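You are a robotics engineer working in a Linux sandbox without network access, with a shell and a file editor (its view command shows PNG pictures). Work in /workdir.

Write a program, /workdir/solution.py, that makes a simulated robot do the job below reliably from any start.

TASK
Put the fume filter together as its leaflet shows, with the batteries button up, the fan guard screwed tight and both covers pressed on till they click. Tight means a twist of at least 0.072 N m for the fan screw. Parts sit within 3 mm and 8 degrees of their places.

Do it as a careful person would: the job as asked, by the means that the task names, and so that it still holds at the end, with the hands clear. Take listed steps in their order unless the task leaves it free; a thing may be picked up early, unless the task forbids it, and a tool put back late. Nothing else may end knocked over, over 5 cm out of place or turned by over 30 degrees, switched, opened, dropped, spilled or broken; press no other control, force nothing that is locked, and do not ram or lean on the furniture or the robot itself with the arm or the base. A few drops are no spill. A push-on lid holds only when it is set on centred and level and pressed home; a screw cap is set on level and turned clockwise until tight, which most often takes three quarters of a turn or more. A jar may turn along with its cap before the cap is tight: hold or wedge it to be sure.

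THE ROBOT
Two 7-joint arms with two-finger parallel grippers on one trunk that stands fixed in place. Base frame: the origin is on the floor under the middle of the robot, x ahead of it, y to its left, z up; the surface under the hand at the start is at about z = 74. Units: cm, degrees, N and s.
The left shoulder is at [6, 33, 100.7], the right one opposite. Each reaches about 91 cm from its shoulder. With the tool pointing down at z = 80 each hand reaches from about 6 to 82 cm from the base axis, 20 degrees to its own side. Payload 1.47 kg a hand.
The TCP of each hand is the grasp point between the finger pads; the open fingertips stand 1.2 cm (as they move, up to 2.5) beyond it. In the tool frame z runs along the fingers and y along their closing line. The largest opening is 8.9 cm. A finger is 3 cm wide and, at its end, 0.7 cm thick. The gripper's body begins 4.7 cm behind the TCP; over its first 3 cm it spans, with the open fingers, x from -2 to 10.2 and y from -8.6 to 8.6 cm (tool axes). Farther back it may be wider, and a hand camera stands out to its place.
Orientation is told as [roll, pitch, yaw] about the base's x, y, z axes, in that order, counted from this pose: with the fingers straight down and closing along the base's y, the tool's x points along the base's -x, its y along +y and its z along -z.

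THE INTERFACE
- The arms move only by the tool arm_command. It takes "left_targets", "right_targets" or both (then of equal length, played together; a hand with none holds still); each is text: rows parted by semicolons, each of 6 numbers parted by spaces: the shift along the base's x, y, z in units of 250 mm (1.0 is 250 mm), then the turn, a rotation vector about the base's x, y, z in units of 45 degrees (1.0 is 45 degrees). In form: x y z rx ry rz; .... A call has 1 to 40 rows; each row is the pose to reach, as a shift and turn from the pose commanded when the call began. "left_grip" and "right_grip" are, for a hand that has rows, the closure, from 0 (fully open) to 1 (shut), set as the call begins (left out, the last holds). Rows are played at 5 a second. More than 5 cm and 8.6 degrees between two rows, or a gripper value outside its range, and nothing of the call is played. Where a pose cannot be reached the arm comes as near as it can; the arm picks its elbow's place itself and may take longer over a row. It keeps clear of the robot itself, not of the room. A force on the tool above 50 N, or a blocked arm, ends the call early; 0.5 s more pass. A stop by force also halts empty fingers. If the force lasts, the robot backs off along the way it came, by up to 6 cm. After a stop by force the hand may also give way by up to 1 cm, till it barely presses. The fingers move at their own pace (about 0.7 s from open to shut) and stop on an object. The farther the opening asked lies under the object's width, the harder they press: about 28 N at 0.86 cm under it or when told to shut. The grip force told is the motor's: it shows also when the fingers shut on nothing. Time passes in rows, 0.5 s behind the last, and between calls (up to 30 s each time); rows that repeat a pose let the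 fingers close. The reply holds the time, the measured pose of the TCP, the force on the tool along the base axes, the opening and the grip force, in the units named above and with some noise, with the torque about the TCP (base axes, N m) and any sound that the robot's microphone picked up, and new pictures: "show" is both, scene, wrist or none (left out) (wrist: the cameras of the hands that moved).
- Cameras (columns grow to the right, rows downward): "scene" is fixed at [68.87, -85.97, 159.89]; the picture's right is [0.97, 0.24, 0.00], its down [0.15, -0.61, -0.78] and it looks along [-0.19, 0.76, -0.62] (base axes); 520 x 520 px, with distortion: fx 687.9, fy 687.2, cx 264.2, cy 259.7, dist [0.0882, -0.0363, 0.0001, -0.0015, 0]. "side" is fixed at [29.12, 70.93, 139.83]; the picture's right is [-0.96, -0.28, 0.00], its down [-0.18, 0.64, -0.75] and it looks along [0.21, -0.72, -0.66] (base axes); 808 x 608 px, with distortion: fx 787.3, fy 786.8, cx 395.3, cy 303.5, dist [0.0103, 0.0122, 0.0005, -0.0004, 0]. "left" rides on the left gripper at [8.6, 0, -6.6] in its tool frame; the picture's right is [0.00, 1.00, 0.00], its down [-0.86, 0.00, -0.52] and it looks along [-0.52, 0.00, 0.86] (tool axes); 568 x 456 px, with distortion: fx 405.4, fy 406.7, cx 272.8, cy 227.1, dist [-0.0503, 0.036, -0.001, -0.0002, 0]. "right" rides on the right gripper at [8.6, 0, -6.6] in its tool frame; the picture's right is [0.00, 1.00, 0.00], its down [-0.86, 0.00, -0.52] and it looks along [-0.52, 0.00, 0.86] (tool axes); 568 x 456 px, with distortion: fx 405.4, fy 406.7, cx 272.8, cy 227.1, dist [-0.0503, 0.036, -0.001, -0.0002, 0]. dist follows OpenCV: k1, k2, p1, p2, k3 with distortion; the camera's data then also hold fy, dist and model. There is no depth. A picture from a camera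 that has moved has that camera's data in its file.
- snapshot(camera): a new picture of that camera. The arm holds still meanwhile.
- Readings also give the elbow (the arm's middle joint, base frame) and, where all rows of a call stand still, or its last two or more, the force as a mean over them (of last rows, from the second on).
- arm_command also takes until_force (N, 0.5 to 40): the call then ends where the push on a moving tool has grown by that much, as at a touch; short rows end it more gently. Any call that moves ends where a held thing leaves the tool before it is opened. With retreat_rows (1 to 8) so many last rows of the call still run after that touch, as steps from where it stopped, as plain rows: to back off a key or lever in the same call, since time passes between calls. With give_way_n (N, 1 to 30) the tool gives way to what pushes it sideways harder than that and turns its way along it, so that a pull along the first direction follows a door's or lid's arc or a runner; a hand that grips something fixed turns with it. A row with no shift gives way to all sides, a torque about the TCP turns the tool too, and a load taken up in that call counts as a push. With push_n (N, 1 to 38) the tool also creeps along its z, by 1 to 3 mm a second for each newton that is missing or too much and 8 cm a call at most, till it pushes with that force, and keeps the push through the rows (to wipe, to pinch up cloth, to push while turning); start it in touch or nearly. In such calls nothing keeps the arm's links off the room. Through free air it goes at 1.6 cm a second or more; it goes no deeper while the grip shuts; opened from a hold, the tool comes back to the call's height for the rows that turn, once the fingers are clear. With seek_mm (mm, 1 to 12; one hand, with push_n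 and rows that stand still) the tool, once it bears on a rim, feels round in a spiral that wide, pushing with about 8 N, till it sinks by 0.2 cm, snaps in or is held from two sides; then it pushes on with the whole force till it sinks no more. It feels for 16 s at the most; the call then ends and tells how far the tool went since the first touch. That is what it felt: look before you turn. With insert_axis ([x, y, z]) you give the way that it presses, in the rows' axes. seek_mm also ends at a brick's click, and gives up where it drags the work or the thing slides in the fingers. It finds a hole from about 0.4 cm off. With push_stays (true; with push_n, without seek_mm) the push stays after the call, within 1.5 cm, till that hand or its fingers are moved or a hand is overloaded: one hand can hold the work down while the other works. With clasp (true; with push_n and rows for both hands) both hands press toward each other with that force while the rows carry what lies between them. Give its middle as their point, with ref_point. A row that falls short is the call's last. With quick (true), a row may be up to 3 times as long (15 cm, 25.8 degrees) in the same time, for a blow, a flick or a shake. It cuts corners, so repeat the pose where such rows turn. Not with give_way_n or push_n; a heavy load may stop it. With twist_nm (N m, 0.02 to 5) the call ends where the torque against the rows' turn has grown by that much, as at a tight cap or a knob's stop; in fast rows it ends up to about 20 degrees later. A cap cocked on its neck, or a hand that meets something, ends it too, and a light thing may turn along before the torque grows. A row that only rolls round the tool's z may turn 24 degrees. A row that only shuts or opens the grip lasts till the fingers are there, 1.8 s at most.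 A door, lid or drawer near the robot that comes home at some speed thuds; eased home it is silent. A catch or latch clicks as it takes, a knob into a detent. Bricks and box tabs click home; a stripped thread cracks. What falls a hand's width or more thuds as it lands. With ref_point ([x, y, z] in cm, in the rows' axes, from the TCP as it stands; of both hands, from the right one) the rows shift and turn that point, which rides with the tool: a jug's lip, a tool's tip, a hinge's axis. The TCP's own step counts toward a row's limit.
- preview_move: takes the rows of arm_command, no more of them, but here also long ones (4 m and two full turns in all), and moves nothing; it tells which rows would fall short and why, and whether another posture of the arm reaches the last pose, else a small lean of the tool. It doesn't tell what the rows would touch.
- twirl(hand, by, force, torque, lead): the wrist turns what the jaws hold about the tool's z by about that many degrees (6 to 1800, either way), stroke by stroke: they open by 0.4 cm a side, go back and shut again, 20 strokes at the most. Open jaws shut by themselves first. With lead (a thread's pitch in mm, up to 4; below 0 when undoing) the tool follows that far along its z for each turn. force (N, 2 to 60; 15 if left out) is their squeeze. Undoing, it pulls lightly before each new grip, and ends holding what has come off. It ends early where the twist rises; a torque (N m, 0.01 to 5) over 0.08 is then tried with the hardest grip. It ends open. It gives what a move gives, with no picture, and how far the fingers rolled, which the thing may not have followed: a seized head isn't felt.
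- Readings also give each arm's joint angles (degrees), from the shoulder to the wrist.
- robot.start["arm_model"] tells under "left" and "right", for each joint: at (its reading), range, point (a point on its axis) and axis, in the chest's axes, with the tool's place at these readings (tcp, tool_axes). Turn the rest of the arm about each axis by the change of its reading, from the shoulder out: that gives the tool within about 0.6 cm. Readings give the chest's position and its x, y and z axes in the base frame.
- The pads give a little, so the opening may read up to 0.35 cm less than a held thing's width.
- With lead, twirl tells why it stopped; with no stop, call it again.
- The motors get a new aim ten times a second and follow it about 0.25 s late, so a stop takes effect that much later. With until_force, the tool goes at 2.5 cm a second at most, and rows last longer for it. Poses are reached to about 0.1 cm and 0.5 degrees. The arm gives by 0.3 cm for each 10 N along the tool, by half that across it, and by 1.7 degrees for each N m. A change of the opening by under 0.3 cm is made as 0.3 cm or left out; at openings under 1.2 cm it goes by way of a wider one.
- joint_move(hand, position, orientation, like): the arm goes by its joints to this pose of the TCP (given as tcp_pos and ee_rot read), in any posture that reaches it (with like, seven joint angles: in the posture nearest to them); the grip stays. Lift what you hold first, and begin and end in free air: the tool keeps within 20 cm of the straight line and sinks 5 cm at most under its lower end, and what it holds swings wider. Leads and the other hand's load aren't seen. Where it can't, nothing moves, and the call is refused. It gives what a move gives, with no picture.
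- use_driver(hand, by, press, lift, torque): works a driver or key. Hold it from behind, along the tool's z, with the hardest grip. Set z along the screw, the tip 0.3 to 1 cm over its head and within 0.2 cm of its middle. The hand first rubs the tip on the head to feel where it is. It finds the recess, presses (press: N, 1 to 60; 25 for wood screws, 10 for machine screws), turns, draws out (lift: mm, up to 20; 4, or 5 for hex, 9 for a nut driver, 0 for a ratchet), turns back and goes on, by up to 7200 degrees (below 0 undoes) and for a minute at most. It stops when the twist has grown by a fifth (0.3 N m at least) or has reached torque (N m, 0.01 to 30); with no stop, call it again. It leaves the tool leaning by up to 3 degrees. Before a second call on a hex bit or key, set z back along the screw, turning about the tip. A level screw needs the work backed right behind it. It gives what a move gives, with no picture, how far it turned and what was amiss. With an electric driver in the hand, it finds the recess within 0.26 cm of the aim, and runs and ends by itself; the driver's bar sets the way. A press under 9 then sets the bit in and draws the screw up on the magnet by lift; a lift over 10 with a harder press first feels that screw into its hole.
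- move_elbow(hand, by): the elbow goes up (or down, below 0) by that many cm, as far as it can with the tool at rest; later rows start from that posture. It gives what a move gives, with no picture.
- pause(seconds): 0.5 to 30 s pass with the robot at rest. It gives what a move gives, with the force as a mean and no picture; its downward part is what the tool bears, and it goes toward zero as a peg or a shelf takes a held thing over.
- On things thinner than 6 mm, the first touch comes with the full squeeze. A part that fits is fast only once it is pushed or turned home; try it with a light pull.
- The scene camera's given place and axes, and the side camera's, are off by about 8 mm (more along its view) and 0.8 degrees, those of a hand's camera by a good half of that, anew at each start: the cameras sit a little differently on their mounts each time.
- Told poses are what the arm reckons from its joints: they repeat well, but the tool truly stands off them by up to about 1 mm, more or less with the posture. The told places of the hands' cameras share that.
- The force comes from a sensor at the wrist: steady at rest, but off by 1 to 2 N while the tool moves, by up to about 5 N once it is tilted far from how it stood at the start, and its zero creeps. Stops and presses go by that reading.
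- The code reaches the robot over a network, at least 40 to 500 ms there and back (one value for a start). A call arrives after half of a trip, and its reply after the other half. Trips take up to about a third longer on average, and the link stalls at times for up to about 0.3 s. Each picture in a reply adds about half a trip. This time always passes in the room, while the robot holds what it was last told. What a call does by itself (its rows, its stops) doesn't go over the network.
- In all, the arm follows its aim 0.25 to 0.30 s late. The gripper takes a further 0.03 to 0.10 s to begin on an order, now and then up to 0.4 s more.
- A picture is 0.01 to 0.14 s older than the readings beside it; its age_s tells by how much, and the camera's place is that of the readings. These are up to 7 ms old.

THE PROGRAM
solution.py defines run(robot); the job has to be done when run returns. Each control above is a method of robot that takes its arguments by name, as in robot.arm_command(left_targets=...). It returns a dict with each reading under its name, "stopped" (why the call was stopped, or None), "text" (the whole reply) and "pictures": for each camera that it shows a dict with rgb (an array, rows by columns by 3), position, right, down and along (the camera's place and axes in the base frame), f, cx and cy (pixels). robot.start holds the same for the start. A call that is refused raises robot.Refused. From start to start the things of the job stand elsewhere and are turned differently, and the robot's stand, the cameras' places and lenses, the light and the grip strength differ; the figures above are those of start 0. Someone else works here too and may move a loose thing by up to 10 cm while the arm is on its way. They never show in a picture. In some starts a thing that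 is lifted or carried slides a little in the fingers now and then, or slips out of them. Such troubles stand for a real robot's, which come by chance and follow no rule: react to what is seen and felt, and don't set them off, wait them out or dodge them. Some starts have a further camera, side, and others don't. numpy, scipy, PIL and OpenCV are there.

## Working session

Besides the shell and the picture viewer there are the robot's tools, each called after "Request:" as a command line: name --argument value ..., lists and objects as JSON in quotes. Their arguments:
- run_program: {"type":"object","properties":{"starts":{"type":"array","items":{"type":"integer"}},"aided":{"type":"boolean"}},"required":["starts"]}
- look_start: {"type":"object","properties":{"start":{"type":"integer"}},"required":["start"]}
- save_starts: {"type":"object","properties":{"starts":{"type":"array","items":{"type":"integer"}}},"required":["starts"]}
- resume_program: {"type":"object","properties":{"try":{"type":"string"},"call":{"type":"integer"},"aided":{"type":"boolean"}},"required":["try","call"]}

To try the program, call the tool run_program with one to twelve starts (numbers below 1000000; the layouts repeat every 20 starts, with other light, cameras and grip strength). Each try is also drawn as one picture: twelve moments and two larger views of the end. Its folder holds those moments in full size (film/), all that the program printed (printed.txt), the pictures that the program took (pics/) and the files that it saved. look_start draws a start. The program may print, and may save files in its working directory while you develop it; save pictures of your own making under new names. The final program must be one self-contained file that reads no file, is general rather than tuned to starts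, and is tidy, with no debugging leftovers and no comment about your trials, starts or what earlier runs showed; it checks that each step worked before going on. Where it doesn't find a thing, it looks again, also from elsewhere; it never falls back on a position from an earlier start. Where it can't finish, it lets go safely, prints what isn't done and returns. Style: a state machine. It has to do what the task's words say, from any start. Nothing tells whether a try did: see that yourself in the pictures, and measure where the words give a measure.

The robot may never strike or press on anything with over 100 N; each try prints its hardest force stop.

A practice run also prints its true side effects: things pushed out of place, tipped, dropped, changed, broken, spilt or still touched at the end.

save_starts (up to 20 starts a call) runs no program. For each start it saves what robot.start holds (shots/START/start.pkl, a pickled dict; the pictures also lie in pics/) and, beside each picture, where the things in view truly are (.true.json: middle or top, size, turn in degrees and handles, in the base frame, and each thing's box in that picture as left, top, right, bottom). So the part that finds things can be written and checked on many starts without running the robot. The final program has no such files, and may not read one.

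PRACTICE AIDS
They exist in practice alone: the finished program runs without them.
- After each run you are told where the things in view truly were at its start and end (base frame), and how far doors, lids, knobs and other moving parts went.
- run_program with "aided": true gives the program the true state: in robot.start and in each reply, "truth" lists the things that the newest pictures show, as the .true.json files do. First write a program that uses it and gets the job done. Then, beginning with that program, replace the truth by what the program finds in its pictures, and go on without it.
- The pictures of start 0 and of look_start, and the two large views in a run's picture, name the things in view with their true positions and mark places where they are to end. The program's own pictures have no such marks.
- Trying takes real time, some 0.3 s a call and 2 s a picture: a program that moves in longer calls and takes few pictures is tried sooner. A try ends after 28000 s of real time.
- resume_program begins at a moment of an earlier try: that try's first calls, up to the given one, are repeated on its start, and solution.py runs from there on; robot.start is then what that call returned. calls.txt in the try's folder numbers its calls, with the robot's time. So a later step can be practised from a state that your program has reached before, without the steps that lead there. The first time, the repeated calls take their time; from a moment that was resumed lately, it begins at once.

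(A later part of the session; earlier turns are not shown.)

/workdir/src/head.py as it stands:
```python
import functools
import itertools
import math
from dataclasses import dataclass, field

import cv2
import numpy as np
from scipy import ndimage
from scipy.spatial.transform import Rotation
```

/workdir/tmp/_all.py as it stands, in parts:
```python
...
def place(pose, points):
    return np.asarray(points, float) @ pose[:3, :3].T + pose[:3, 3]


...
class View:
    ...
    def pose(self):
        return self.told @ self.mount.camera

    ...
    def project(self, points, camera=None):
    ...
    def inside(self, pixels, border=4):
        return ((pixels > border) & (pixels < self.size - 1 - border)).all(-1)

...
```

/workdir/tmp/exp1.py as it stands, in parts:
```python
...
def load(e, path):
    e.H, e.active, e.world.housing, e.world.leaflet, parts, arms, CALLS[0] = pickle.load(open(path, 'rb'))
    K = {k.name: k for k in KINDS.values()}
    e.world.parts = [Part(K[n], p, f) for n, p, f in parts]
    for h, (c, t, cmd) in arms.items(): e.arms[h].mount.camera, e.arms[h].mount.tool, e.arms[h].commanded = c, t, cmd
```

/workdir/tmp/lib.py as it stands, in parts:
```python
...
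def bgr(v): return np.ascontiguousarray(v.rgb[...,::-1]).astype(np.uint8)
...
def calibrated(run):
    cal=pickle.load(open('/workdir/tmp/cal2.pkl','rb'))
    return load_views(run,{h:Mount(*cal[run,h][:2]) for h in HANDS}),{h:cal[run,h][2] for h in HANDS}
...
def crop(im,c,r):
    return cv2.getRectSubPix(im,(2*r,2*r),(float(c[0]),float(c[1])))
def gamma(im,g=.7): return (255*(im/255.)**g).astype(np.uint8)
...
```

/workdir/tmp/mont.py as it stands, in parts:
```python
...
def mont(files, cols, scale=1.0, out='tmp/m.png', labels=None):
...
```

```bash
cd /workdir; cat src/f_planning.py src/g_arm.py
```

```text
# --------------------------------------------------------------------------- planning

TRAVEL_HEIGHT = 6.7  # over the board: clear of any part that stands on it


class Trouble(Exception):
    """A step did not work out."""


class World:
    """What is known of the bench."""

    def __init__(self):
        self.housing = self.leaflet = None
        self.parts = []

    def level(self, height):
        return self.housing[2, 3] + height

    def floor(self, points, margin=0.5):
        """The height of the board, or beside it of the table, under each point."""
        x, y, _ = place(inverse(self.housing), points).T
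        over = ((x > BOARD[0] - margin) & (x < BOARD[1] + margin)
                & (y > BOARD[2] - margin) & (y < BOARD[3] + margin))
        return self.level(np.where(over, BOARD_TOP, TABLE_TOP))

    def things(self, without=None):
        """All that stands on the bench."""
        boxes = (HOUSING_BOXES + BLOCK_BOXES).at(self.housing) + LEAFLET_BOXES.at(self.leaflet)
        return sum((part.boxes for part in self.parts if part is not without), boxes)


class Space:
    """The room that one hand has among the things."""

    def __init__(self, world, hand, without=None):
        self.world, self.hand = world, hand
        self.things = world.things(without)
        self.solids = self.things + BENCH_BOXES.at(world.housing) + ARM_BASES

    def room(self, tool, width, load=Boxes(), enough=1.0):
        """The gap that hand, load and arm keep beyond their margins; -inf out of reach."""
        reached = posture(self.hand, tool)
        if reached is None:
            return -math.inf
        width = round(width, 1)
        room = (finger_boxes(width) + load).at(tool).gap(self.things, enough)
        if room > 0:
            room = min(room, hand_boxes(width).at(tool).gap(self.solids, enough + 0.4) - 0.4)
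        if room > 0:
            room = min(room, arm_boxes(reached[1], tool).gap(self.things, enough + 1) - 1)
        return room

    def room_along(self, poses, width, load=Boxes()):
        room = 1.0
        for pose in poses:
            room = min(room, self.room(pose, width, load))
            if room <= 0:
                break
        return room

    def between(self, start, end, step=2.5):
        """Poses on the straight way from start to end, turning as the joints would;
        None where the arm cannot follow them."""
        ends = [posture(self.hand, pose) for pose in (start, end)]
        if None in ends:
            return None
        first, last = ends[0][0], ends[1][0]
        count = math.ceil(max(distance(start, end) / step, 1e-6))
        while True:
            poses = [placed_at(forward(self.hand, first + share * (last - first))[0],
                               start[:3, 3] + share * (end[:3, 3] - start[:3, 3]))
                     for share in np.arange(1, count) / count] + [end]
            if np.linalg.norm(rotation_vector(end @ inverse(start))) < 3 and np.abs(last - first).max() < 150:
                poses = straight(start, end, count)
            swing = max(np.linalg.norm(rotation_vector(b @ inverse(a)))
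                        for a, b in zip([start] + poses, poses))
            if swing < 8:
                break
            count = math.ceil(count * swing / 7.5)
        postures = [ends[0]] + [posture(self.hand, pose) for pose in poses]
        if any(reached is None for reached in postures):
            return None
        return poses if np.abs(np.diff([angles for angles, _ in postures], axis=0)).max() < 30 else None

    def route(self, start, end, width, load=Boxes()):
        """Legs of poses that lead from start to end over the things, or None."""
        if posture(self.hand, end) is None:
            return None
        wanted = 0.7 * max(0.01, min(self.room(pose, width, load) for pose in (start, end)))
        shoulder = np.array([6.0, 33 * SIDE[self.hand], 0.0])
        low = [(finger_boxes(round(width, 1)) + load).at(pose).corners()[..., 2].min()
               for pose in (start, end)]
        for rise, back in sorted(itertools.product((0, 3, 6, 10, 15), (0, 4, 9, 16)), key=sum):
            level = self.world.level(BOARD_TOP + TRAVEL_HEIGHT + rise)
            stops = [raised(pose, max(0.0, level - under)) for pose, under in zip((start, end), low)]
            stops = [shift(*back * unit((shoulder - pose[:3, 3]) * (1, 0.5, 0))) @ pose for pose in stops]
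            legs = [self.between(a, b, 4.0) for a, b in zip([start] + stops, stops + [end])
                    if not np.allclose(a, b, atol=1e-3)]
            if None not in legs and all(self.room_along(leg, width, load) >= wanted for leg in legs):
                return legs
        return None


def straight(start, end, count):
    """So many poses on the shortest way from start to end, the last at end."""
    spin, way = rotation_vector(end @ inverse(start)), end[:3, 3] - start[:3, 3]
    return [placed_at(nudge(np.r_[0, 0, 0, spin * share]) @ start, start[:3, 3] + way * share)
            for share in np.arange(1, count + 1) / count]


@dataclass
class Transfer:
    """How one hand takes a part and puts it somewhere."""
    hand: str
    part: Part
    take: np.ndarray   # the tool's pose when the fingers shut
    hover: np.ndarray  # the tool's pose from which the part is looked at first
    put: np.ndarray    # the tool's pose when the fingers open again
    width: float
    opening: float
    cost: float


class Planner:
    """Finds grips and places for one part."""

    def __init__(self, world, part, tools):
        self.world, self.part, self.kind, self.tools = world, part, part.kind, tools
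        self.spaces = {hand: Space(world, hand, part) for hand in HANDS}

    def holding(self, pose, grip, depth):
        """The tool's pose on the part at a pose."""
        width = self.kind.size[grip.across]
        return (pose @ frame(-Z, (X, Y)[grip.across], self.kind.anchor * Z) @ turn(Y, -grip.tilt)
                @ shift(-grip.offset, 0, depth - fingertip(width)))

    def deepest(self, pose, grip, level=None):
        """How deep the fingers may go on the part at a pose before they meet what is under it."""
        tool, width = self.holding(pose, grip, 0), self.kind.size[grip.across]
        tips = np.r_[finger_boxes(width).at(tool).corners()[::2].reshape(-1, 3),
                     finger_boxes(min(OPEN, width + 1)).at(tool).corners()[::2].reshape(-1, 3)]
        gaps = tips[:, 2] - (self.world.floor(tips) if level is None else level)
        if tool[2, 2] > -0.3:
            return -math.inf
        return min(grip.most, (gaps.min() - (0.0 if self.kind is SCREW else 0.17)) / -tool[2, 2])

    def hover(self, take, width):
        hover = take @ shift(z=-6.5)
        lowest = finger_boxes(width).at(hover).corners()[..., 2].min()
        return raised(hover, max(0.0, self.world.level(BOARD_TOP + TRAVEL_HEIGHT) - lowest))

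    def takes(self, hand, pose, grip, most):
        """The ways to take the part at a pose with a grip: (cost, depth, take, hover, opening)."""
        space, width, ways = self.spaces[hand], self.kind.size[grip.across], []
        for variant in (pose @ spin for spin in self.kind.turns):
            depth = min(most, self.deepest(variant, grip))
            take = self.holding(variant, grip, max(depth, grip.least))
            if depth < grip.least or abs(take[2, 1]) > (0.13 if self.kind.is_round else 0.45):
                continue
            for spare in (1.8, 0.9):
                opening = min(OPEN, width + spare)
                hover = self.hover(take, opening)
                room = space.room(take, opening)
                if room > 0.2:
                    room = min(room, space.room(take, width), space.room(raised(take, 3.0), width),
                               space.room_along(straight(take, hover, 3), opening))
                if room > 0.2 and opening - width > 0.8:
                    ways.append((2.8 - room - spare + (most - depth) + self.effort(hand, hover),
                                 depth, take, hover, opening))
                    break
                if room == -math.inf:
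                    break
        return sorted(ways, key=lambda way: way[0])

    def effort(self, hand, pose):
        """A small cost for poses far from where the hand is, or near the end of its reach."""
        angles = posture(hand, pose)[0]
        tight = np.clip(1 - np.minimum(angles - JOINT_RANGE[:, 0], JOINT_RANGE[:, 1] - angles) / 15, 0, 1)
        now = self.tools[hand]
        return (0.6 * tight.sum() + min(distance(pose, now), 10) / 60
                + min(np.linalg.norm(rotation_vector(pose @ inverse(now))), 90) / 300)

    def puts(self, hand, poses, grip, depth):
        """The ways to put the part at one of the poses: (cost, put)."""
        space, width, ways = self.spaces[hand], self.kind.size[grip.across], []
        for pose in poses:
            put = self.holding(pose, grip, depth)
            room = space.room(put, width)
            if room > 0.08:
                room = min(room, space.room_along([put, raised(put, 2.5), raised(put, 5)],
                                                  min(OPEN, width + 0.7)))
            if room > 0.08:
                ways.append((1 - room + self.effort(hand, put) / 2, put))
        return sorted(ways, key=lambda way: way[0])

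    def transfers(self, pose, goals, grips, level=None):
        """Transfers from a pose to one of the goals: the best for each hand and grip."""
        for grip in sorted(grips, key=lambda grip: grip.cost):
            most = min(grip.most if level == -math.inf else self.deepest(goals[0], grip, level), grip.most)
            for hand in HANDS if most >= grip.least else ():
                for cost, depth, take, hover, opening in self.takes(hand, pose, grip, most)[:1]:
                    for more, put in self.puts(hand, goals, grip, depth)[:1]:
                        yield Transfer(hand, self.part, take, hover, put, self.kind.size[grip.across],
                                       opening, grip.cost + cost + more)

    def fitting(self, seat, pose=None):
        """The best transfer straight into a seat of the housing, or None."""
        goals = [self.world.housing @ seat @ spin for spin in self.kind.turns
                 if spin[2, 2] > 0]
        level = -math.inf if self.kind is SCREW else self.world.level(COLLAR + 0.05)
        found = self.transfers(self.part.pose if pose is None else pose, goals,
                               [grip for grip in self.kind.grips if grip.fits], level)
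        return min(found, key=lambda transfer: transfer.cost, default=None)

    def spots(self):
        """Free places on the board, the roomiest near the housing first."""
        things, found = self.spaces["right"].things, []
        probe = Boxes.rod(0.5, 0.2, 3.0)
        reach = math.hypot(*self.kind.size[:2]) / 2
        for x, y in itertools.product(range(-24, 25, 3), range(-18, 8, 3)):
            spot = self.world.housing @ shift(x, y, BOARD_TOP)
            room = probe.at(spot).gap(things, 7.0) - reach
            if room > 1.0:
                found.append((math.hypot(x, y + 12) / 6 - min(room, 4.5), spot))
        spots = []
        for _, spot in sorted(found, key=lambda entry: entry[0]):
            if all(distance(spot, other) > 5 for other in spots):
                spots.append(spot)
        return spots[:10]

    def staging(self, seat):
        """A transfer to a free place from which the part can best be fitted, or None."""
        fallback = None
        for spot in self.spots():
            rests = [spot @ turn(Z, yaw) @ self.kind.rest for yaw in range(0, 360, 30)]
            upright = self.kind.is_round and self.kind is not SCREW
            follows = [self.fitting(seat, rest) for rest in rests[:1 if upright else 12 if self.kind is SCREW else 6]]
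            costs = [follow.cost if follow else math.inf for follow in follows] * (12 // len(follows))
            good = [rest for rest, cost in zip(rests, costs) if cost < min(costs) + 0.5]
            found = list(itertools.islice(self.transfers(self.part.pose, good or rests, self.kind.grips), 6))
            best = min(found, key=lambda transfer: transfer.cost, default=None)
            if best and good:
                return best
            if best and not fallback and distance(spot, self.part.pose) > 5:
                fallback = best
        return fallback


# --------------------------------------------------------------------------- moving

class Arm:
    """One arm: keeps track of the commanded pose and moves by absolute poses."""

    def __init__(self, robot, hand):
        self.robot, self.hand, self.mount = robot, hand, Mount()
        self.reading = robot.start
        self.commanded = self.told

    def read(self, name):
        return self.reading[f"{self.hand}_{name}"]

    @property
    def told(self):
        pose = shift(*self.read("tcp_pos"))
        pose[:3, :3] = Rotation.from_euler("xyz", self.read("ee_rot"), degrees=True).as_matrix()
        return pose @ DOWN

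    @property
    def tool(self):
        return self.told @ self.mount.tool

    @property
    def aim(self):
        return self.commanded @ self.mount.tool

    @property
    def width(self):
        return self.read("grip_width")

    def call(self, control, **arguments):
        self.reading = getattr(self.robot, control)(**arguments)
        trace(self, control, arguments)  #DEV
        return self.reading["stopped"]

    def play(self, poses, opening=None, **options):
        """Plays poses as rows. Returns why the call was stopped, or None."""
        poses = [pose @ inverse(self.mount.tool) for pose in poses]
        rows = [np.r_[(pose[:3, 3] - self.commanded[:3, 3]) / 25,
                      rotation_vector(pose @ inverse(self.commanded)) / 45] for pose in poses]
        options[f"{self.hand}_targets"] = ";".join(" ".join(f"{v:.6f}" for v in row) for row in rows)
        if opening is not None:
            options[f"{self.hand}_grip"] = float(np.clip(1 - opening / OPEN, 0, 1))
        stopped = self.call("arm_command", **options)
        strayed = stopped or distance(self.told, poses[-1]) > 1.5 or "push_n" in options
        self.commanded = self.told if strayed else poses[-1]
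        return stopped

    def glide(self, target, step=3.0, rest=0, **options):
        """Goes straight to a pose, step cm a row, and stays there for rest rows."""
        spin = np.linalg.norm(rotation_vector(target @ inverse(self.aim)))
        count = math.ceil(max(distance(target, self.aim) / step, spin / 7, 1e-6))
        return self.play(straight(self.aim, target, min(count, 40 - rest)) + [target] * rest, **options)

    def follow(self, legs):
        """Plays the legs of a route, coming to rest at each corner."""
        poses = [pose for leg in legs for pose in leg + leg[-1:]]
        for first in range(0, len(poses), 40):
            stopped = self.play(poses[first:first + 40])
            if stopped:
                return stopped
        return None

    def steer(self, target, steps=3, **options):
        """Goes to a pose in a few calls, each making up for what the one before fell short."""
        for pose in straight(self.tool, target, steps):
            stopped = self.glide(pose @ inverse(self.tool) @ self.aim, 0.5, **options)
            if stopped:
                return stopped
        return None

    def set_opening(self, opening):
        return self.play([self.aim], opening)

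    def swing(self, target):
        """Goes by the joints to a pose in free air, in the posture that was planned."""
        told = target @ inverse(self.mount.tool)
        angles = Rotation.from_matrix((told @ inverse(DOWN))[:3, :3]).as_euler("xyz", degrees=True)
        stopped = self.call("joint_move", hand=self.hand, position=told[:3, 3].tolist(),
                            orientation=angles.tolist(), like=posture(self.hand, target)[0].tolist())
        self.commanded = self.told if stopped else told
        return stopped

    def look(self):
        view = View(self.robot.snapshot(camera=self.hand)["pictures"][self.hand], self.width, self.mount)
        trace(self, "look", view)  #DEV
        return view
```

```bash
cd /workdir; cat tmp/build.py tmp/dev.py tmp/exp1.py tmp/run1.py tmp/lib.py
```

```text
import glob,sys
src=''.join(open(f).read() for f in ['/workdir/src/head.py']+sorted(glob.glob('/workdir/src/[a-z]_*.py')))
for f in sys.argv[1:]: src+=open(f).read()
open('/workdir/solution.py','w').write(src.rstrip()+'\n')
compile(src,'solution.py','exec'); print(len(src.splitlines()),'lines')
import pickle, os, time
np.set_printoptions(precision=3, suppress=True, linewidth=200)
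LOG = None
CALLS = [0]
def note(*words):
    global LOG
    if LOG is None: LOG = open('log.txt', 'a')
    print(*words, file=LOG, flush=True)
def six(pose):
    return np.r_[pose[:3, 3], rotation_vector(pose)].round(3)
def trace(arm, control, arguments):
    CALLS[0] += 1
    if control == 'look':
        note(f'  #{CALLS[0]} look {arm.hand} w={arm.width}'); arguments.name = f'{CALLS[0]}{arm.hand[0]}'; return
    r = arm.reading
    opts = {k: (round(v, 3) if isinstance(v, float) else v) for k, v in arguments.items() if not k.endswith('targets') and k not in ('position', 'orientation', 'like', 'hand')}
    rows = arguments.get(arm.hand + '_targets', '').count(';') + 1
    extra = {k: v for k, v in r.items() if not k.startswith(('left_', 'right_', 'chest')) and k not in ('time', 'stopped', 'text', 'pictures', 'truth') and v}
    note(f"  #{CALLS[0]} t={r['time']:.1f} {arm.hand[0]} {control[:9]} n={rows} {opts} p={arm.read('tcp_pos')} r={arm.read('ee_rot')} f={arm.read('force')} w={arm.width} j3={arm.read('joint angles')[2]}", r['stopped'] or '', extra or '')
KINDS={'green battery':BATTERY,'yellow dust filter':FILTER,'carbon cartridge':CARTRIDGE,'filter fan':FAN,'fan guard':GUARD,'blue cartridge cover':BLUE_COVER,'green battery cover':GREEN_COVER,'fan screw':SCREW}
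def snap(hold, kind):
    """centre and square a held part between the pads"""
    axes = hold[:3, :3]
    if kind.is_round:
        old = axes[:, 2]; new = unit(old * (1, 0, 1))
    else:
        k = np.abs(axes[1]).argmax(); old = axes[:, k]; new = Y * np.sign(old[1])
    fix = nudge(np.r_[0, 0, 0, np.degrees(np.cross(old, new))])
    return placed_at(fix @ hold, hold[:3, 3] * (1, 0, 1))
class Exp:
    def __init__(self, robot):
        self.robot = robot; self.arms = {h: Arm(robot, h) for h in HANDS}; self.world = World(); self.H = {}
        self.active = None
    def parked(self, h): return placed_at(facing(h, 60), (28, SIDE[h] * 50, 105))
    def use(self, h):
        if self.active not in (None, h): self.travel(self.arms[self.active], self.parked(self.active))
        self.active = h
        if h in self.H: self.world.housing = self.H[h]
        return self.arms[h]
    def travel(self, arm, goal, part=None, hold=None):
        legs = Space(self.world, arm.hand, part).route(arm.aim, goal, arm.width, part.kind.boxes.at(hold) if hold is not None else Boxes())
        if legs is None: raise Trouble('no route')
        return arm.follow(legs)
    def setup(self):
        w = self.world
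        self.arms['left'].swing(self.parked('left'))
        arm = self.arms['right']
        arm.swing(aimed_at(facing('right', 90, 31), np.array([55, -6, DECK]), 32))
        w.housing, m = spot_housing(arm.look()); w.leaflet = w.housing @ shift(0, 13.5, TABLE_TOP) @ turn(X, 62)
        for h in HANDS:
            arm = self.use(h); views = []
            for yaw, pitch, d in ((90, 31, 28), (0, 0, 20), (90, 0, 18), (90, 31, 19), (180, 15, 20), (270, 0, 18)):
                try: self.travel(arm, aimed_at(facing(h, yaw, pitch), w.housing[:3, 3], d)); views.append(arm.look())
                except Trouble: note('no cal view', h, yaw, pitch)
            self.H[h] = w.housing = calibrate(views, w.housing)
            note('cal', h, six(arm.mount.camera), six(arm.mount.tool), six(w.housing))
        for t in self.robot.start['truth']:
            if t['name'] in KINDS and 'size' in t and not any(np.allclose(p.pose[:3,3], t['centre']) for p in w.parts):
                w.parts.append(Part(KINDS[t['name']], shift(*t['centre']) @ turn(Z, t['yaw'])))
    def tools(self): return {h: a.aim for h, a in self.arms.items()}
    def screens(self, part):
        return sum((p.boxes for p in self.world.parts if p is not part), Boxes())
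    def pick(self, part, seat):
        t = Planner(self.world, part, self.tools()).fitting(seat)
        if t is None: raise Trouble('no plan')
        arm = self.use(t.hand)
        arm.set_opening(t.opening); self.travel(arm, t.hover)
        grip = inverse(part.pose) @ t.take; goal = inverse(self.world.housing) @ t.put @ inverse(grip)
        v = arm.look()
        guess = placed_at(part.pose, (*part.pose[:2, 3], self.world.level(BOARD_TOP) + part.kind.size[2] / 2))
        f = fit_pose([v], part.kind.edges, guess, (.3, .3, .02, .1, .1, 2), NEAR + ((2, 0),), self.screens(part))
        note('seen', part.kind.name, six(inverse(guess) @ f.pose), round(f.share, 2), f.count)
        part.pose = f.pose
        arm.glide(part.pose @ grip, 1.0, until_force=4)
        note('at take', six(inverse(part.pose @ grip) @ arm.tool))
        arm.set_opening(t.width - 0.9)
        hold = snap(inverse(arm.tool) @ part.pose, part.kind)
        arm.glide(raised(arm.aim, 3), 1.5)
        return arm, t, hold, goal
    def fit(self, part, seat, entry):
        note('=====', part.kind.name)
        arm, t, hold, goal = self.pick(part, seat)
        w = self.world
        lift = entry + 1.0 - (seat[2, 3] - part.kind.size[2] / 2)
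        over = lambda H, up: raised(H @ goal @ inverse(hold), up)
        self.travel(arm, over(w.housing, lift), part, hold)
        v = arm.look()
        base = placed_at(np.eye(4), hold[:3, 3])
        g = fit_pose([v], part.kind.edges.at(inverse(base) @ hold), v.tool @ base, (.3, .03, .1, .2, 2, .2), NEAR + ((2, 0),))
        note('in hand', six(inverse(v.tool @ base) @ g.pose), round(g.share, 2), g.count)
        hold = inverse(v.tool) @ g.pose @ inverse(base) @ hold
        f = fit_pose([v], HOUSING_EDGES, w.housing, (.1, .1, .03, .05, .05, .2), NEAR[1:], self.screens(part) + part.kind.boxes.at(v.tool @ hold).grown(.1))
        note('housing', six(inverse(w.housing) @ f.pose), round(f.share, 2), f.count)
        H = f.pose
        where = lambda: six(inverse(H @ goal) @ arm.tool @ hold)
        note('hover', where())
        arm.steer(over(H, lift - .8), 3); note('low', where())
        s = arm.glide(over(H, lift - 1.6) @ inverse(arm.tool) @ arm.aim, .5, until_force=3); note('enter', where())
        if s:
            arm.look()
            arm.play([arm.aim], push_n=8, seek_mm=3); note('seek', where(), arm.reading['text'][-400:])
        s = arm.glide(raised(arm.aim, -(where()[2] + 0.3)), .5, until_force=4); note('down', where())
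        part.pose = arm.tool @ hold
        arm.set_opening(min(OPEN, t.width + .7))
        arm.glide(raised(arm.aim, 6), 2); v = arm.look()
        f = fit_pose([v], part.kind.edges, part.pose, (.2, .2, .3, 1, 1, 1), NEAR, HOUSING_BOXES.at(H).grown(-.02) + self.screens(part))
        note('after', six(inverse(H @ goal) @ f.pose), round(f.share, 2), f.count)
        part.fitted = True
        return arm
def save(e, name):
    pickle.dump((e.H, e.active, e.world.housing, e.world.leaflet, [(p.kind.name, p.pose, p.fitted) for p in e.world.parts], {h: (a.mount.camera, a.mount.tool, a.commanded) for h, a in e.arms.items()}, CALLS[0]), open(f'state_{CALLS[0]}.pkl', 'wb'))
    note('SAVED', CALLS[0], name)
def load(e, path):
    e.H, e.active, e.world.housing, e.world.leaflet, parts, arms, CALLS[0] = pickle.load(open(path, 'rb'))
    K = {k.name: k for k in KINDS.values()}
    e.world.parts = [Part(K[n], p, f) for n, p, f in parts]
    for h, (c, t, cmd) in arms.items(): e.arms[h].mount.camera, e.arms[h].mount.tool, e.arms[h].commanded = c, t, cmd
def run(robot):
    e = Exp(robot); e.setup(); save(e, 'setup')
    for kind, seat, entry in [(BATTERY,shift(WELL_X,-WELL_Y,-.6),.4),(BATTERY,shift(WELL_X,WELL_Y,-.6),.4),(FILTER,shift(-4.4,0,-.6),.4),(CARTRIDGE,shift(-2.5,0,-.6),.4),(CARTRIDGE,shift(-.3,0,-.6),.4),(FAN,shift(5.5,0,.7),.4),(GUARD,shift(5.5,0,1.15),1.4)]:
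        part = [p for p in e.world.parts if p.kind is kind and not p.fitted][0]
        try: e.fit(part, seat, entry)
        except Trouble as t: note('TROUBLE', t); part.fitted = True
        save(e, kind.name)
import glob,sys,pickle,json,os
_src=''.join(open(f).read() for f in ['/workdir/src/head.py']+sorted(glob.glob('/workdir/src/[a-z]_*.py')))
open('/workdir/tmp/_all.py','w').write(_src)
from _all import *
from mont import mont
np.set_printoptions(precision=3,suppress=True,linewidth=200)
def tool_of(r,h):
    T=shift(*r[h+'_tcp_pos']); T[:3,:3]=Rotation.from_euler('xyz',r[h+'_ee_rot'],degrees=True).as_matrix()@DOWN[:3,:3]; return T
def bgr(v): return np.ascontiguousarray(v.rgb[...,::-1]).astype(np.uint8)
def load_views(run,mounts=None,width=OPEN):
    mounts=mounts if mounts is not None else {h:Mount() for h in HANDS}
    out=[]
    for f in sorted(glob.glob(f'/workdir/runs/{run}/pics/*.png'),key=lambda f:(int(os.path.basename(f).split('_')[0]),f)):
        n,h=os.path.basename(f)[:-4].split('_')
        if h not in HANDS or int(n)==0: continue
        p=json.load(open(f[:-4]+'.json')); p['rgb']=cv2.imread(f)[...,::-1]
        v=View(p,width,mounts[h]); v.hand=h; v.name=f'{n}{h[0]}'; out.append(v)
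    return out
SHORT={'blue cartridge cover':'blue cover','carbon cartridge':'carbon','fan guard':'guard','fan screw':'screw','filter fan':'fan','fume filter housing':'H','fume filter parts board':'B','green battery':'battery','green battery cover':'green cover','stubby screwdriver':'driver','yellow dust filter':'yellow','fume filter leaflet':'L'}
def truth(start):
    T={}
    for f in glob.glob(f'/workdir/shots/{start%20}/pics/*.true.json'):
        for t in json.load(open(f))['things']:
            if t['name'] in SHORT: T[(t['name'],tuple(t['centre']))]=dict(t,kind=SHORT[t['name']])
    return list(T.values())
def calibrated(run):
    cal=pickle.load(open('/workdir/tmp/cal2.pkl','rb'))
    return load_views(run,{h:Mount(*cal[run,h][:2]) for h in HANDS}),{h:cal[run,h][2] for h in HANDS}
def draw(v,edges,pose,im=None,S=1,col=(0,0,255),screens=Boxes()):
    im=cv2.resize(bgr(v),None,fx=S,fy=S,interpolation=cv2.INTER_CUBIC) if im is None else im
    m=find_marks(v,edges,pose,2,screens)
    for q in (v.project(place(pose,m.points))+.5)*S-.5: cv2.circle(im,tuple((q*16).astype(int)),12,col,-1,16,4)
    return im
def crop(im,c,r):
    return cv2.getRectSubPix(im,(2*r,2*r),(float(c[0]),float(c[1])))
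def gamma(im,g=.7): return (255*(im/255.)**g).astype(np.uint8)
KINDS={'battery':BATTERY,'yellow':FILTER,'carbon':CARTRIDGE,'fan':FAN,'guard':GUARD,'blue cover':BLUE_COVER,'green cover':GREEN_COVER,'screw':SCREW}
def world_of(st,rng=np.random.default_rng(0)):
    T=truth(st); w=World(); H=[t for t in T if t['kind']=='H'][0]['centre']
    w.housing=shift(H[0],H[1],78.5)@turn(Z,-90); w.leaflet=w.housing@shift(0,14.0,TABLE_TOP)@turn(X,62)
    for t in T:
        if t['kind'] in KINDS and 'size' in t:
            k=KINDS[t['kind']]; P=shift(*t['centre'])@turn(Z,t['yaw'])
            if k is SCREW: P=shift(*t['centre'][:2],75.25)@turn(Z,rng.uniform(0,360))@turn(Y,83)
            elif k is BATTERY and t['tilt']>5: P=shift(*t['centre'])@turn(Z,0 if t['tilt']<80 else 180)@turn(Y,t['tilt'])
            elif k is CARTRIDGE and t['tilt']>5: P=P@turn(Y,t['tilt'])
            elif t['tilt']>5:
                c=place(inverse(w.housing),t['centre']); out=w.housing[:3,:3]@(X if abs(c[0])-33>c[1]-11 else Y)
                P=shift(*t['centre'])@turn(np.cross(Z,out),t['tilt'])@turn(Z,t['yaw'])
            w.parts.append(Part(k,P))
    return w
```

View /workdir/start0/pics/000_scene.png

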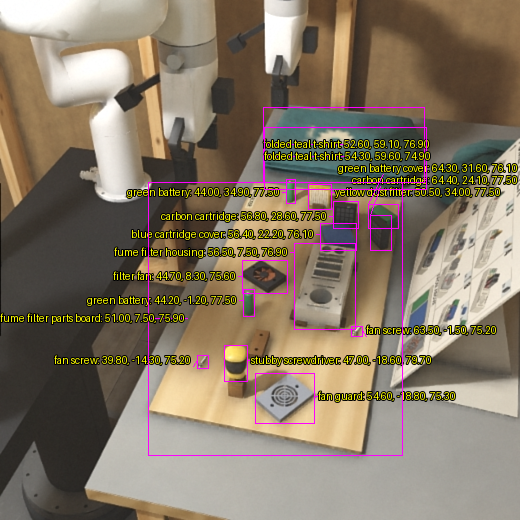

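```bash
cd /workdir; cat tmp/mont.py tmp/t_plan.py; ls runs/009_start4 runs/009_start4/pics runs/008_start5/pics; cat runs/009_start4/log.txt | tail -30; python3 -c "
import json
for t in json.load(open('shots/4/pics/000_scene.true.json'))['things']: print(t)
" 2>/dev/null || ls shots/4/pics
```

```text
import sys, cv2, numpy as np
def mont(files, cols, scale=1.0, out='tmp/m.png', labels=None):
    ims=[cv2.imread(f) if isinstance(f,str) else f for f in files]
    ims=[cv2.resize(i,None,fx=scale,fy=scale,interpolation=cv2.INTER_AREA if scale<1 else cv2.INTER_CUBIC) for i in ims]
    h=max(i.shape[0] for i in ims); w=max(i.shape[1] for i in ims)
    rows=(len(ims)+cols-1)//cols
    M=np.zeros((rows*h,cols*w,3),np.uint8)
    for k,i in enumerate(ims):
        r,c=divmod(k,cols)
        M[r*h:r*h+i.shape[0],c*w:c*w+i.shape[1]]=i
        if labels: cv2.putText(M,str(labels[k]),(c*w+4,r*h+16),0,0.55,(0,0,255),2)
    cv2.imwrite(out,M)
if __name__=='__main__':
    mont(sys.argv[4:],int(sys.argv[2]),float(sys.argv[3]),sys.argv[1],[f.split('/')[-1][:-4] for f in sys.argv[4:]])
from lib import *
import time
SEATS=[(BATTERY,shift(WELL_X,-WELL_Y,-.6)),(BATTERY,shift(WELL_X,WELL_Y,-.6)),(FILTER,shift(-4.4,0,-.6)),(CARTRIDGE,shift(-2.5,0,-.6)),(CARTRIDGE,shift(-.3,0,-.6)),(FAN,shift(5.5,0,.7)),(GUARD,shift(5.5,0,1.15)),(SCREW,shift(5.5,-2.7,1.6+1.3-.7)),(SCREW,shift(5.5,2.7,1.6+1.3-.7)),(BLUE_COVER,shift(-2.1,0,1.2)),(GREEN_COVER,shift(-7.4,0,1.2))]
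for st in map(int,sys.argv[1:]):
    w=world_of(st); tools={h:placed_at(facing(h,60),(28,SIDE[h]*50,105)) for h in HANDS}; out=[]; t0=time.time()
    for kind,seat in SEATS:
        parts=[p for p in w.parts if p.kind is kind and not p.fitted]
        if not parts: continue
        p=parts[0]; s=kind.name[:3]+':'
        for k in range(4):
            pl=Planner(w,p,tools); t=pl.fitting(seat); done=t is not None
            t=t or pl.staging(seat)
            if not t: s+='FAIL'; break
            sp=pl.spaces[t.hand]; hold=inverse(t.take)@p.pose
            r1=sp.route(tools[t.hand],t.hover,t.opening); r2=sp.route(raised(t.take,3),raised(t.put,5),t.width,kind.boxes.at(hold))
            s+=t.hand[0].upper() if done else t.hand[0]+f'({angle_between(t.take[:3,2],-Z):.0f})'
            s+=('' if r1 else '!1')+('' if r2 else '!2')
            p.pose=t.put@hold; tools[t.hand]=raised(t.put,5)
            if done: break
        p.fitted=True; p.pose=w.housing@seat
        if kind is SCREW: p.pose=raised(p.pose,-1)
        out.append(s)
    print(st,' '.join(out),round(time.time()-t0))
runs/008_start5/pics:
000_left.json
000_left.png
000_right.json
000_right.png
000_scene.json
000_scene.png
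000_side.json
000_side.png
003_right.json
003_right.png
006_right.json
006_right.png
008_right.json
008_right.png
010_right.json
010_right.png
013_right.json
013_right.png
016_right.json
016_right.png
021_right.json
021_right.png
025_right.json
025_right.png
030_right.json
030_right.png
035_right.json
035_right.png
041_right.json
041_right.png
046_right.json
046_right.png
051_right.json
051_right.png
054_right.json
054_right.png
058_left.json
058_left.png
061_left.json
061_left.png
063_left.json
063_left.png
065_left.json
065_left.png
069_left.json
069_left.png
073_left.json
073_left.png
078_left.json
078_left.png
083_left.json
083_left.png
088_left.json
088_left.png
094_left.json
094_left.png
099_left.json
099_left.png
103_left.json
103_left.png
108_left.json
108_left.png
113_left.json
113_left.png
118_left.json
118_left.png
122_left.json
122_left.png
127_left.json
127_left.png
131_left.json
131_left.png
136_left.json
136_left.png
141_left.json
141_left.png
145_left.json
145_left.png
150_left.json
150_left.png
155_left.json
155_left.png
159_left.json
159_left.png

runs/009_start4:
calls.txt
film
film.png
log.txt
pics
printed.txt
solution.py
state_108.pkl
state_126.pkl
state_145.pkl
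state_28.pkl
state_44.pkl
state_60.pkl
state_76.pkl
state_92.pkl

runs/009_start4/pics:
000_left.json
000_left.png
000_right.json
000_right.png
000_scene.json
000_scene.png
000_side.json
000_side.png
003_right.json
003_right.png
006_right.json
006_right.png
009_right.json
009_right.png
011_right.json
011_right.png
014_right.json
014_right.png
016_right.json
016_right.png
019_right.json
019_right.png
023_left.json
023_left.png
026_left.json
026_left.png
028_left.json
028_left.png
031_left.json
031_left.png
033_left.json
033_left.png
036_left.json
036_left.png
040_left.json
040_left.png
047_left.json
047_left.png
056_left.json
056_left.png
060_left.json
060_left.png
067_left.json
067_left.png
076_left.json
076_left.png
080_left.json
080_left.png
086_left.json
086_left.png
095_left.json
095_left.png
099_left.json
099_left.png
105_left.json
105_left.png
114_left.json
114_left.png
118_left.json
118_left.png
124_left.json
124_left.png
133_left.json
133_left.png
136_left.json
136_left.png
142_left.json
142_left.png
148_left.json
148_left.png
154_left.json
154_left.png
159_right.json
159_right.png
164_right.json
164_right.png
170_right.json
170_right.png
176_right.json
176_right.png
at take [ 0.005 -0.012 -0.001 -0.21   0.022  0.132]
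  #132 t=235.6 r arm_comma n=1 {'right_grip': 0.471} p=[68.21, -20.03, 77.2] r=[0.3, 0.0, -18.1] f=[0.1, 0.3, 0.5] w=5.56 j3=-105.7  {"right joints allow a turn about the tool's z of": [310.0, -50.0]}
  #133 t=236.9 r arm_comma n=2 {} p=[68.14, -20.05, 80.21] r=[0.2, 0.0, -18.1] f=[0.0, 0.3, -0.3] w=5.56 j3=-103.8  {"right joints allow a turn about the tool's z of": [310.0, -50.0]}
  #134 t=240.0 r arm_comma n=11 {} p=[61.38, 1.99, 83.17] r=[0.1, -0.1, -0.1] f=[-0.2, 0.1, 0.2] w=5.56 j3=-102.6  {"right joints allow a turn about the tool's z of": [290.0, -50.0]}
  #135 look right w=5.56
in hand [-0.003 -0.007  0.068  0.11  -0.347 -0.062] 0.95 312
housing [-0.092 -0.09  -0.003  0.     0.002 -0.103] 0.82 72
hover [ 0.077  0.091  1.585  0.393 -0.023 -0.047]
  #136 t=241.6 r arm_comma n=1 {} p=[61.37, 1.99, 82.94] r=[0.1, 0.0, -0.1] f=[-0.1, 0.4, -0.1] w=5.56 j3=-102.7  {"right joints allow a turn about the tool's z of": [290.0, -50.0]}
  #137 t=242.7 r arm_comma n=1 {} p=[61.31, 2.04, 82.74] r=[0.3, 0.4, -0.1] f=[0.1, 0.1, -0.1] w=5.56 j3=-102.7  {"right joints allow a turn about the tool's z of": [290.0, -50.0]}
  #138 t=243.7 r arm_comma n=1 {} p=[61.3, 2.02, 82.4] r=[0.3, 0.4, -0.1] f=[-0.1, 0.7, 0.1] w=5.56 j3=-102.9  {"right joints allow a turn about the tool's z of": [290.0, -50.0]}
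low [ 0.04  -0.007  0.815 -0.107  0.178 -0.048]
  #139 t=245.1 r arm_comma n=2 {'until_force': 3} p=[61.29, 2.09, 82.23] r=[0.3, 0.5, 0.2] f=[0.3, 0.8, 0.5] w=5.56 j3=-103.0 stopped in row 2 (right hand): the force on the tool changed by as much as was asked; the commanded pose now lies on the row's line, as far along as the tool got {"right joints allow a turn about the tool's z of": [290.0, -50.0], 'stopped in row 2 (right hand)': "the force on the tool changed by as much as was asked; the commanded pose now lies on the row's line, as far along as the tool got"}
enter [-0.03  -0.02   0.645 -0.207  0.178  0.252]
  #140 look right w=5.56
  #141 t=251.7 r arm_comma n=1 {'push_n': 8, 'seek_mm': 3} p=[61.5, 2.07, 81.66] r=[0.1, 0.2, -0.1] f=[0.4, 0.5, 0.9] w=5.56 j3=-103.4 stopped in row 1 (right hand): it sank and bears again, or is held from two sides; the commanded pose is now the measured one {"right joints allow a turn about the tool's z of": [290.0, -50.0], 'the right tool went since the first touch': [0.21, -0.06, -0.51], 'stopped in row 1 (right hand)': 'it sank and bears again, or is held from two sides; the commanded pose is now the measured one'}
seek [-0.003  0.199  0.075  0.093 -0.023 -0.047]  -118.9]
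right_elbow: [34.89, -31.09, 107.7]
right joints allow a turn about the tool's z of: [290.0, -50.0]
the right tool went since the first touch: [0.21, -0.06, -0.51]
chest position: [-0.0, -0.01, 100.71]
chest axes: [[1.0, 0.0, 0.0], [0.0, 1.0, 0.0], [0.0, 0.0, 1.0]]
stopped in row 1 (right hand): it sank and bears again, or is held from two sides; the commanded pose is now the measured one
  #142 t=253.1 r arm_comma n=1 {'until_force': 4} p=[61.51, 2.07, 81.66] r=[0.2, 0.2, -0.1] f=[0.2, 0.1, 0.7] w=5.56 j3=-103.4 stopped in row 1 (right hand): the force on the tool changed by as much as was asked; the commanded pose now lies on the row's line, as far along as the tool got {"right joints allow a turn about the tool's z of": [290.0, -50.0], 'stopped in row 1 (right hand)': "the force on the tool changed by as much as was asked; the commanded pose now lies on the row's line, as far along as the tool got"}
down [-0.006  0.209  0.075  0.093  0.077 -0.047]
  #143 t=254.3 r arm_comma n=1 {'right_grip': 0.291} p=[61.52, 2.07, 81.66] r=[0.2, 0.2, -0.1] f=[0.4, 0.3, 0.4] w=6.28 j3=-103.4  {"right joints allow a turn about the tool's z of": [290.0, -50.0]}
  #144 t=255.8 r arm_comma n=3 {} p=[61.56, 2.03, 87.69] r=[0.2, 0.2, -0.1] f=[-0.1, 0.5, 0.1] w=6.28 j3=-100.6  {"right joints allow a turn about the tool's z of": [290.0, -50.0]}
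  #145 look right w=6.28
after [-0.021  0.265  0.115  0.407 -0.046  0.034] 0.97 348
SAVED 145 fan guard
{'name': 'green battery', 'centre': [53.9, 17.4, 77.5], 'size': [1.8, 1.8, 5.2], 'yaw': 15.0, 'tilt': 0, 'foot_top_z': [74.9, 80.1], 'box': [251, 306, 263, 329]}
{'name': 'green battery', 'centre': [47.7, 19.2, 77.5], 'size': [1.8, 1.8, 5.2], 'yaw': 31.0, 'tilt': 0, 'foot_top_z': [74.9, 80.1], 'box': [288, 301, 300, 324]}
{'name': 'yellow dust filter', 'centre': [55.5, 34.0, 77.5], 'size': [1.0, 4.6, 5.2], 'yaw': -90.0, 'tilt': 0, 'foot_top_z': [74.9, 80.1], 'box': [278, 395, 309, 424]}
{'name': 'carbon cartridge', 'centre': [48.0, 12.3, 77.5], 'size': [1.6, 4.6, 5.2], 'yaw': -90.0, 'tilt': 0, 'foot_top_z': [74.9, 80.1], 'box': [261, 266, 289, 297]}
{'name': 'carbon cartridge', 'centre': [62.1, 35.4, 77.5], 'size': [1.6, 4.6, 5.2], 'yaw': -41.0, 'tilt': 0, 'foot_top_z': [74.9, 80.1], 'box': [248, 416, 267, 459]}
{'name': 'filter fan', 'centre': [42.9, 1.9, 75.6], 'size': [5.0, 6.8, 1.4], 'yaw': -71.0, 'tilt': 0, 'foot_top_z': [74.9, 76.3], 'box': [254, 216, 297, 254]}
{'name': 'fan guard', 'centre': [68.2, -20.1, 75.3], 'size': [5.6, 7.4, 0.9], 'yaw': -108.0, 'tilt': 0, 'foot_top_z': [74.9, 75.8], 'box': [93, 184, 132, 213]}
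{'name': 'fan screw', 'centre': [50.4, 2.6, 75.2], 'size': [0.9, 0.9, 2.6], 'yaw': -30.0, 'tilt': 83, 'foot_top_z': [74.5, 75.9], 'box': [238, 247, 245, 258]}
{'name': 'fan screw', 'centre': [48.4, -15.1, 75.2], 'size': [0.9, 0.9, 2.6], 'yaw': -21.0, 'tilt': 83, 'foot_top_z': [74.5, 75.9], 'box': [212, 179, 219, 189]}
{'name': 'green battery cover', 'centre': [63.9, 27.5, 76.1], 'size': [3.1, 5.4, 2.4], 'yaw': 121.0, 'tilt': 0, 'foot_top_z': [74.9, 77.3], 'box': [207, 377, 245, 420]}
{'name': 'blue cartridge cover', 'centre': [42.9, 26.2, 76.1], 'size': [6.7, 5.7, 2.4], 'yaw': -64.0, 'tilt': 0, 'foot_top_z': [74.9, 77.3], 'box': [312, 313, 365, 365]}
{'name': 'stubby screwdriver', 'centre': [52.0, -18.6, 79.7], 'size': [9.5, 3.6, 3.3], 'yaw': 95.0, 'tilt': 83, 'foot_top_z': [74.8, 84.6], 'handles': [[52.0, -19.0, 82.3]], 'box': [177, 139, 196, 169]}
{'name': 'fume filter parts board', 'centre': [56.0, 7.5, 75.9], 'size': [66.0, 33.0, 3.9], 'yaw': -90.0, 'tilt': 0, 'foot_top_z': [74.0, 77.9], 'box': [83, 138, 402, 510]}
{'name': 'fume filter housing', 'centre': [61.5, 7.5, 76.9], 'size': [18.4, 8.0, 4.0], 'yaw': -90.0, 'tilt': 0, 'foot_top_z': [74.9, 78.9], 'box': [153, 239, 237, 348]}
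{'name': 'folded teal t-shirt', 'centre': [57.6, 59.1, 76.9], 'size': [28.6, 37.2, 2.0], 'yaw': -89.0, 'tilt': 0, 'foot_top_z': [76.0, 77.9], 'box': [252, 435, 480, 527]}
{'name': 'folded teal t-shirt', 'centre': [59.3, 59.6, 74.9], 'size': [28.6, 37.2, 2.0], 'yaw': -91.0, 'tilt': 0, 'foot_top_z': [73.6, 76.2]}
```

```bash
cd /workdir; tail -3 runs/009_start4/calls.txt | cut -c1-200; cat > tmp/t_d1.py <<'E'
from lib import *
ims=[];lab=[]
for run in ('008_start5','008_start14','008_start18'):
    V,H=calibrated(run)
    for v in V:
        c=place(H[v.hand],(26.1,-9.5,1.2)); d=np.linalg.norm(c-v.eye); q=v.project(c)
        if v.inside(q,60) and d<40 and (c-v.eye)@v.pose[:3,2]>0:
            r=int(7*405/d); ims.append(cv2.resize(gamma(crop(bgr(v),q,r)),(300,300))); lab.append(f'{run[9:]} {v.name} {d:.0f}')
mont(ims[:20],5,1,'m.png',lab)
E
cd tmp && python3 t_d1.py
```

```text
143 254.3 s arm_command
144 255.8 s arm_command
145 256.2 s snapshot
```

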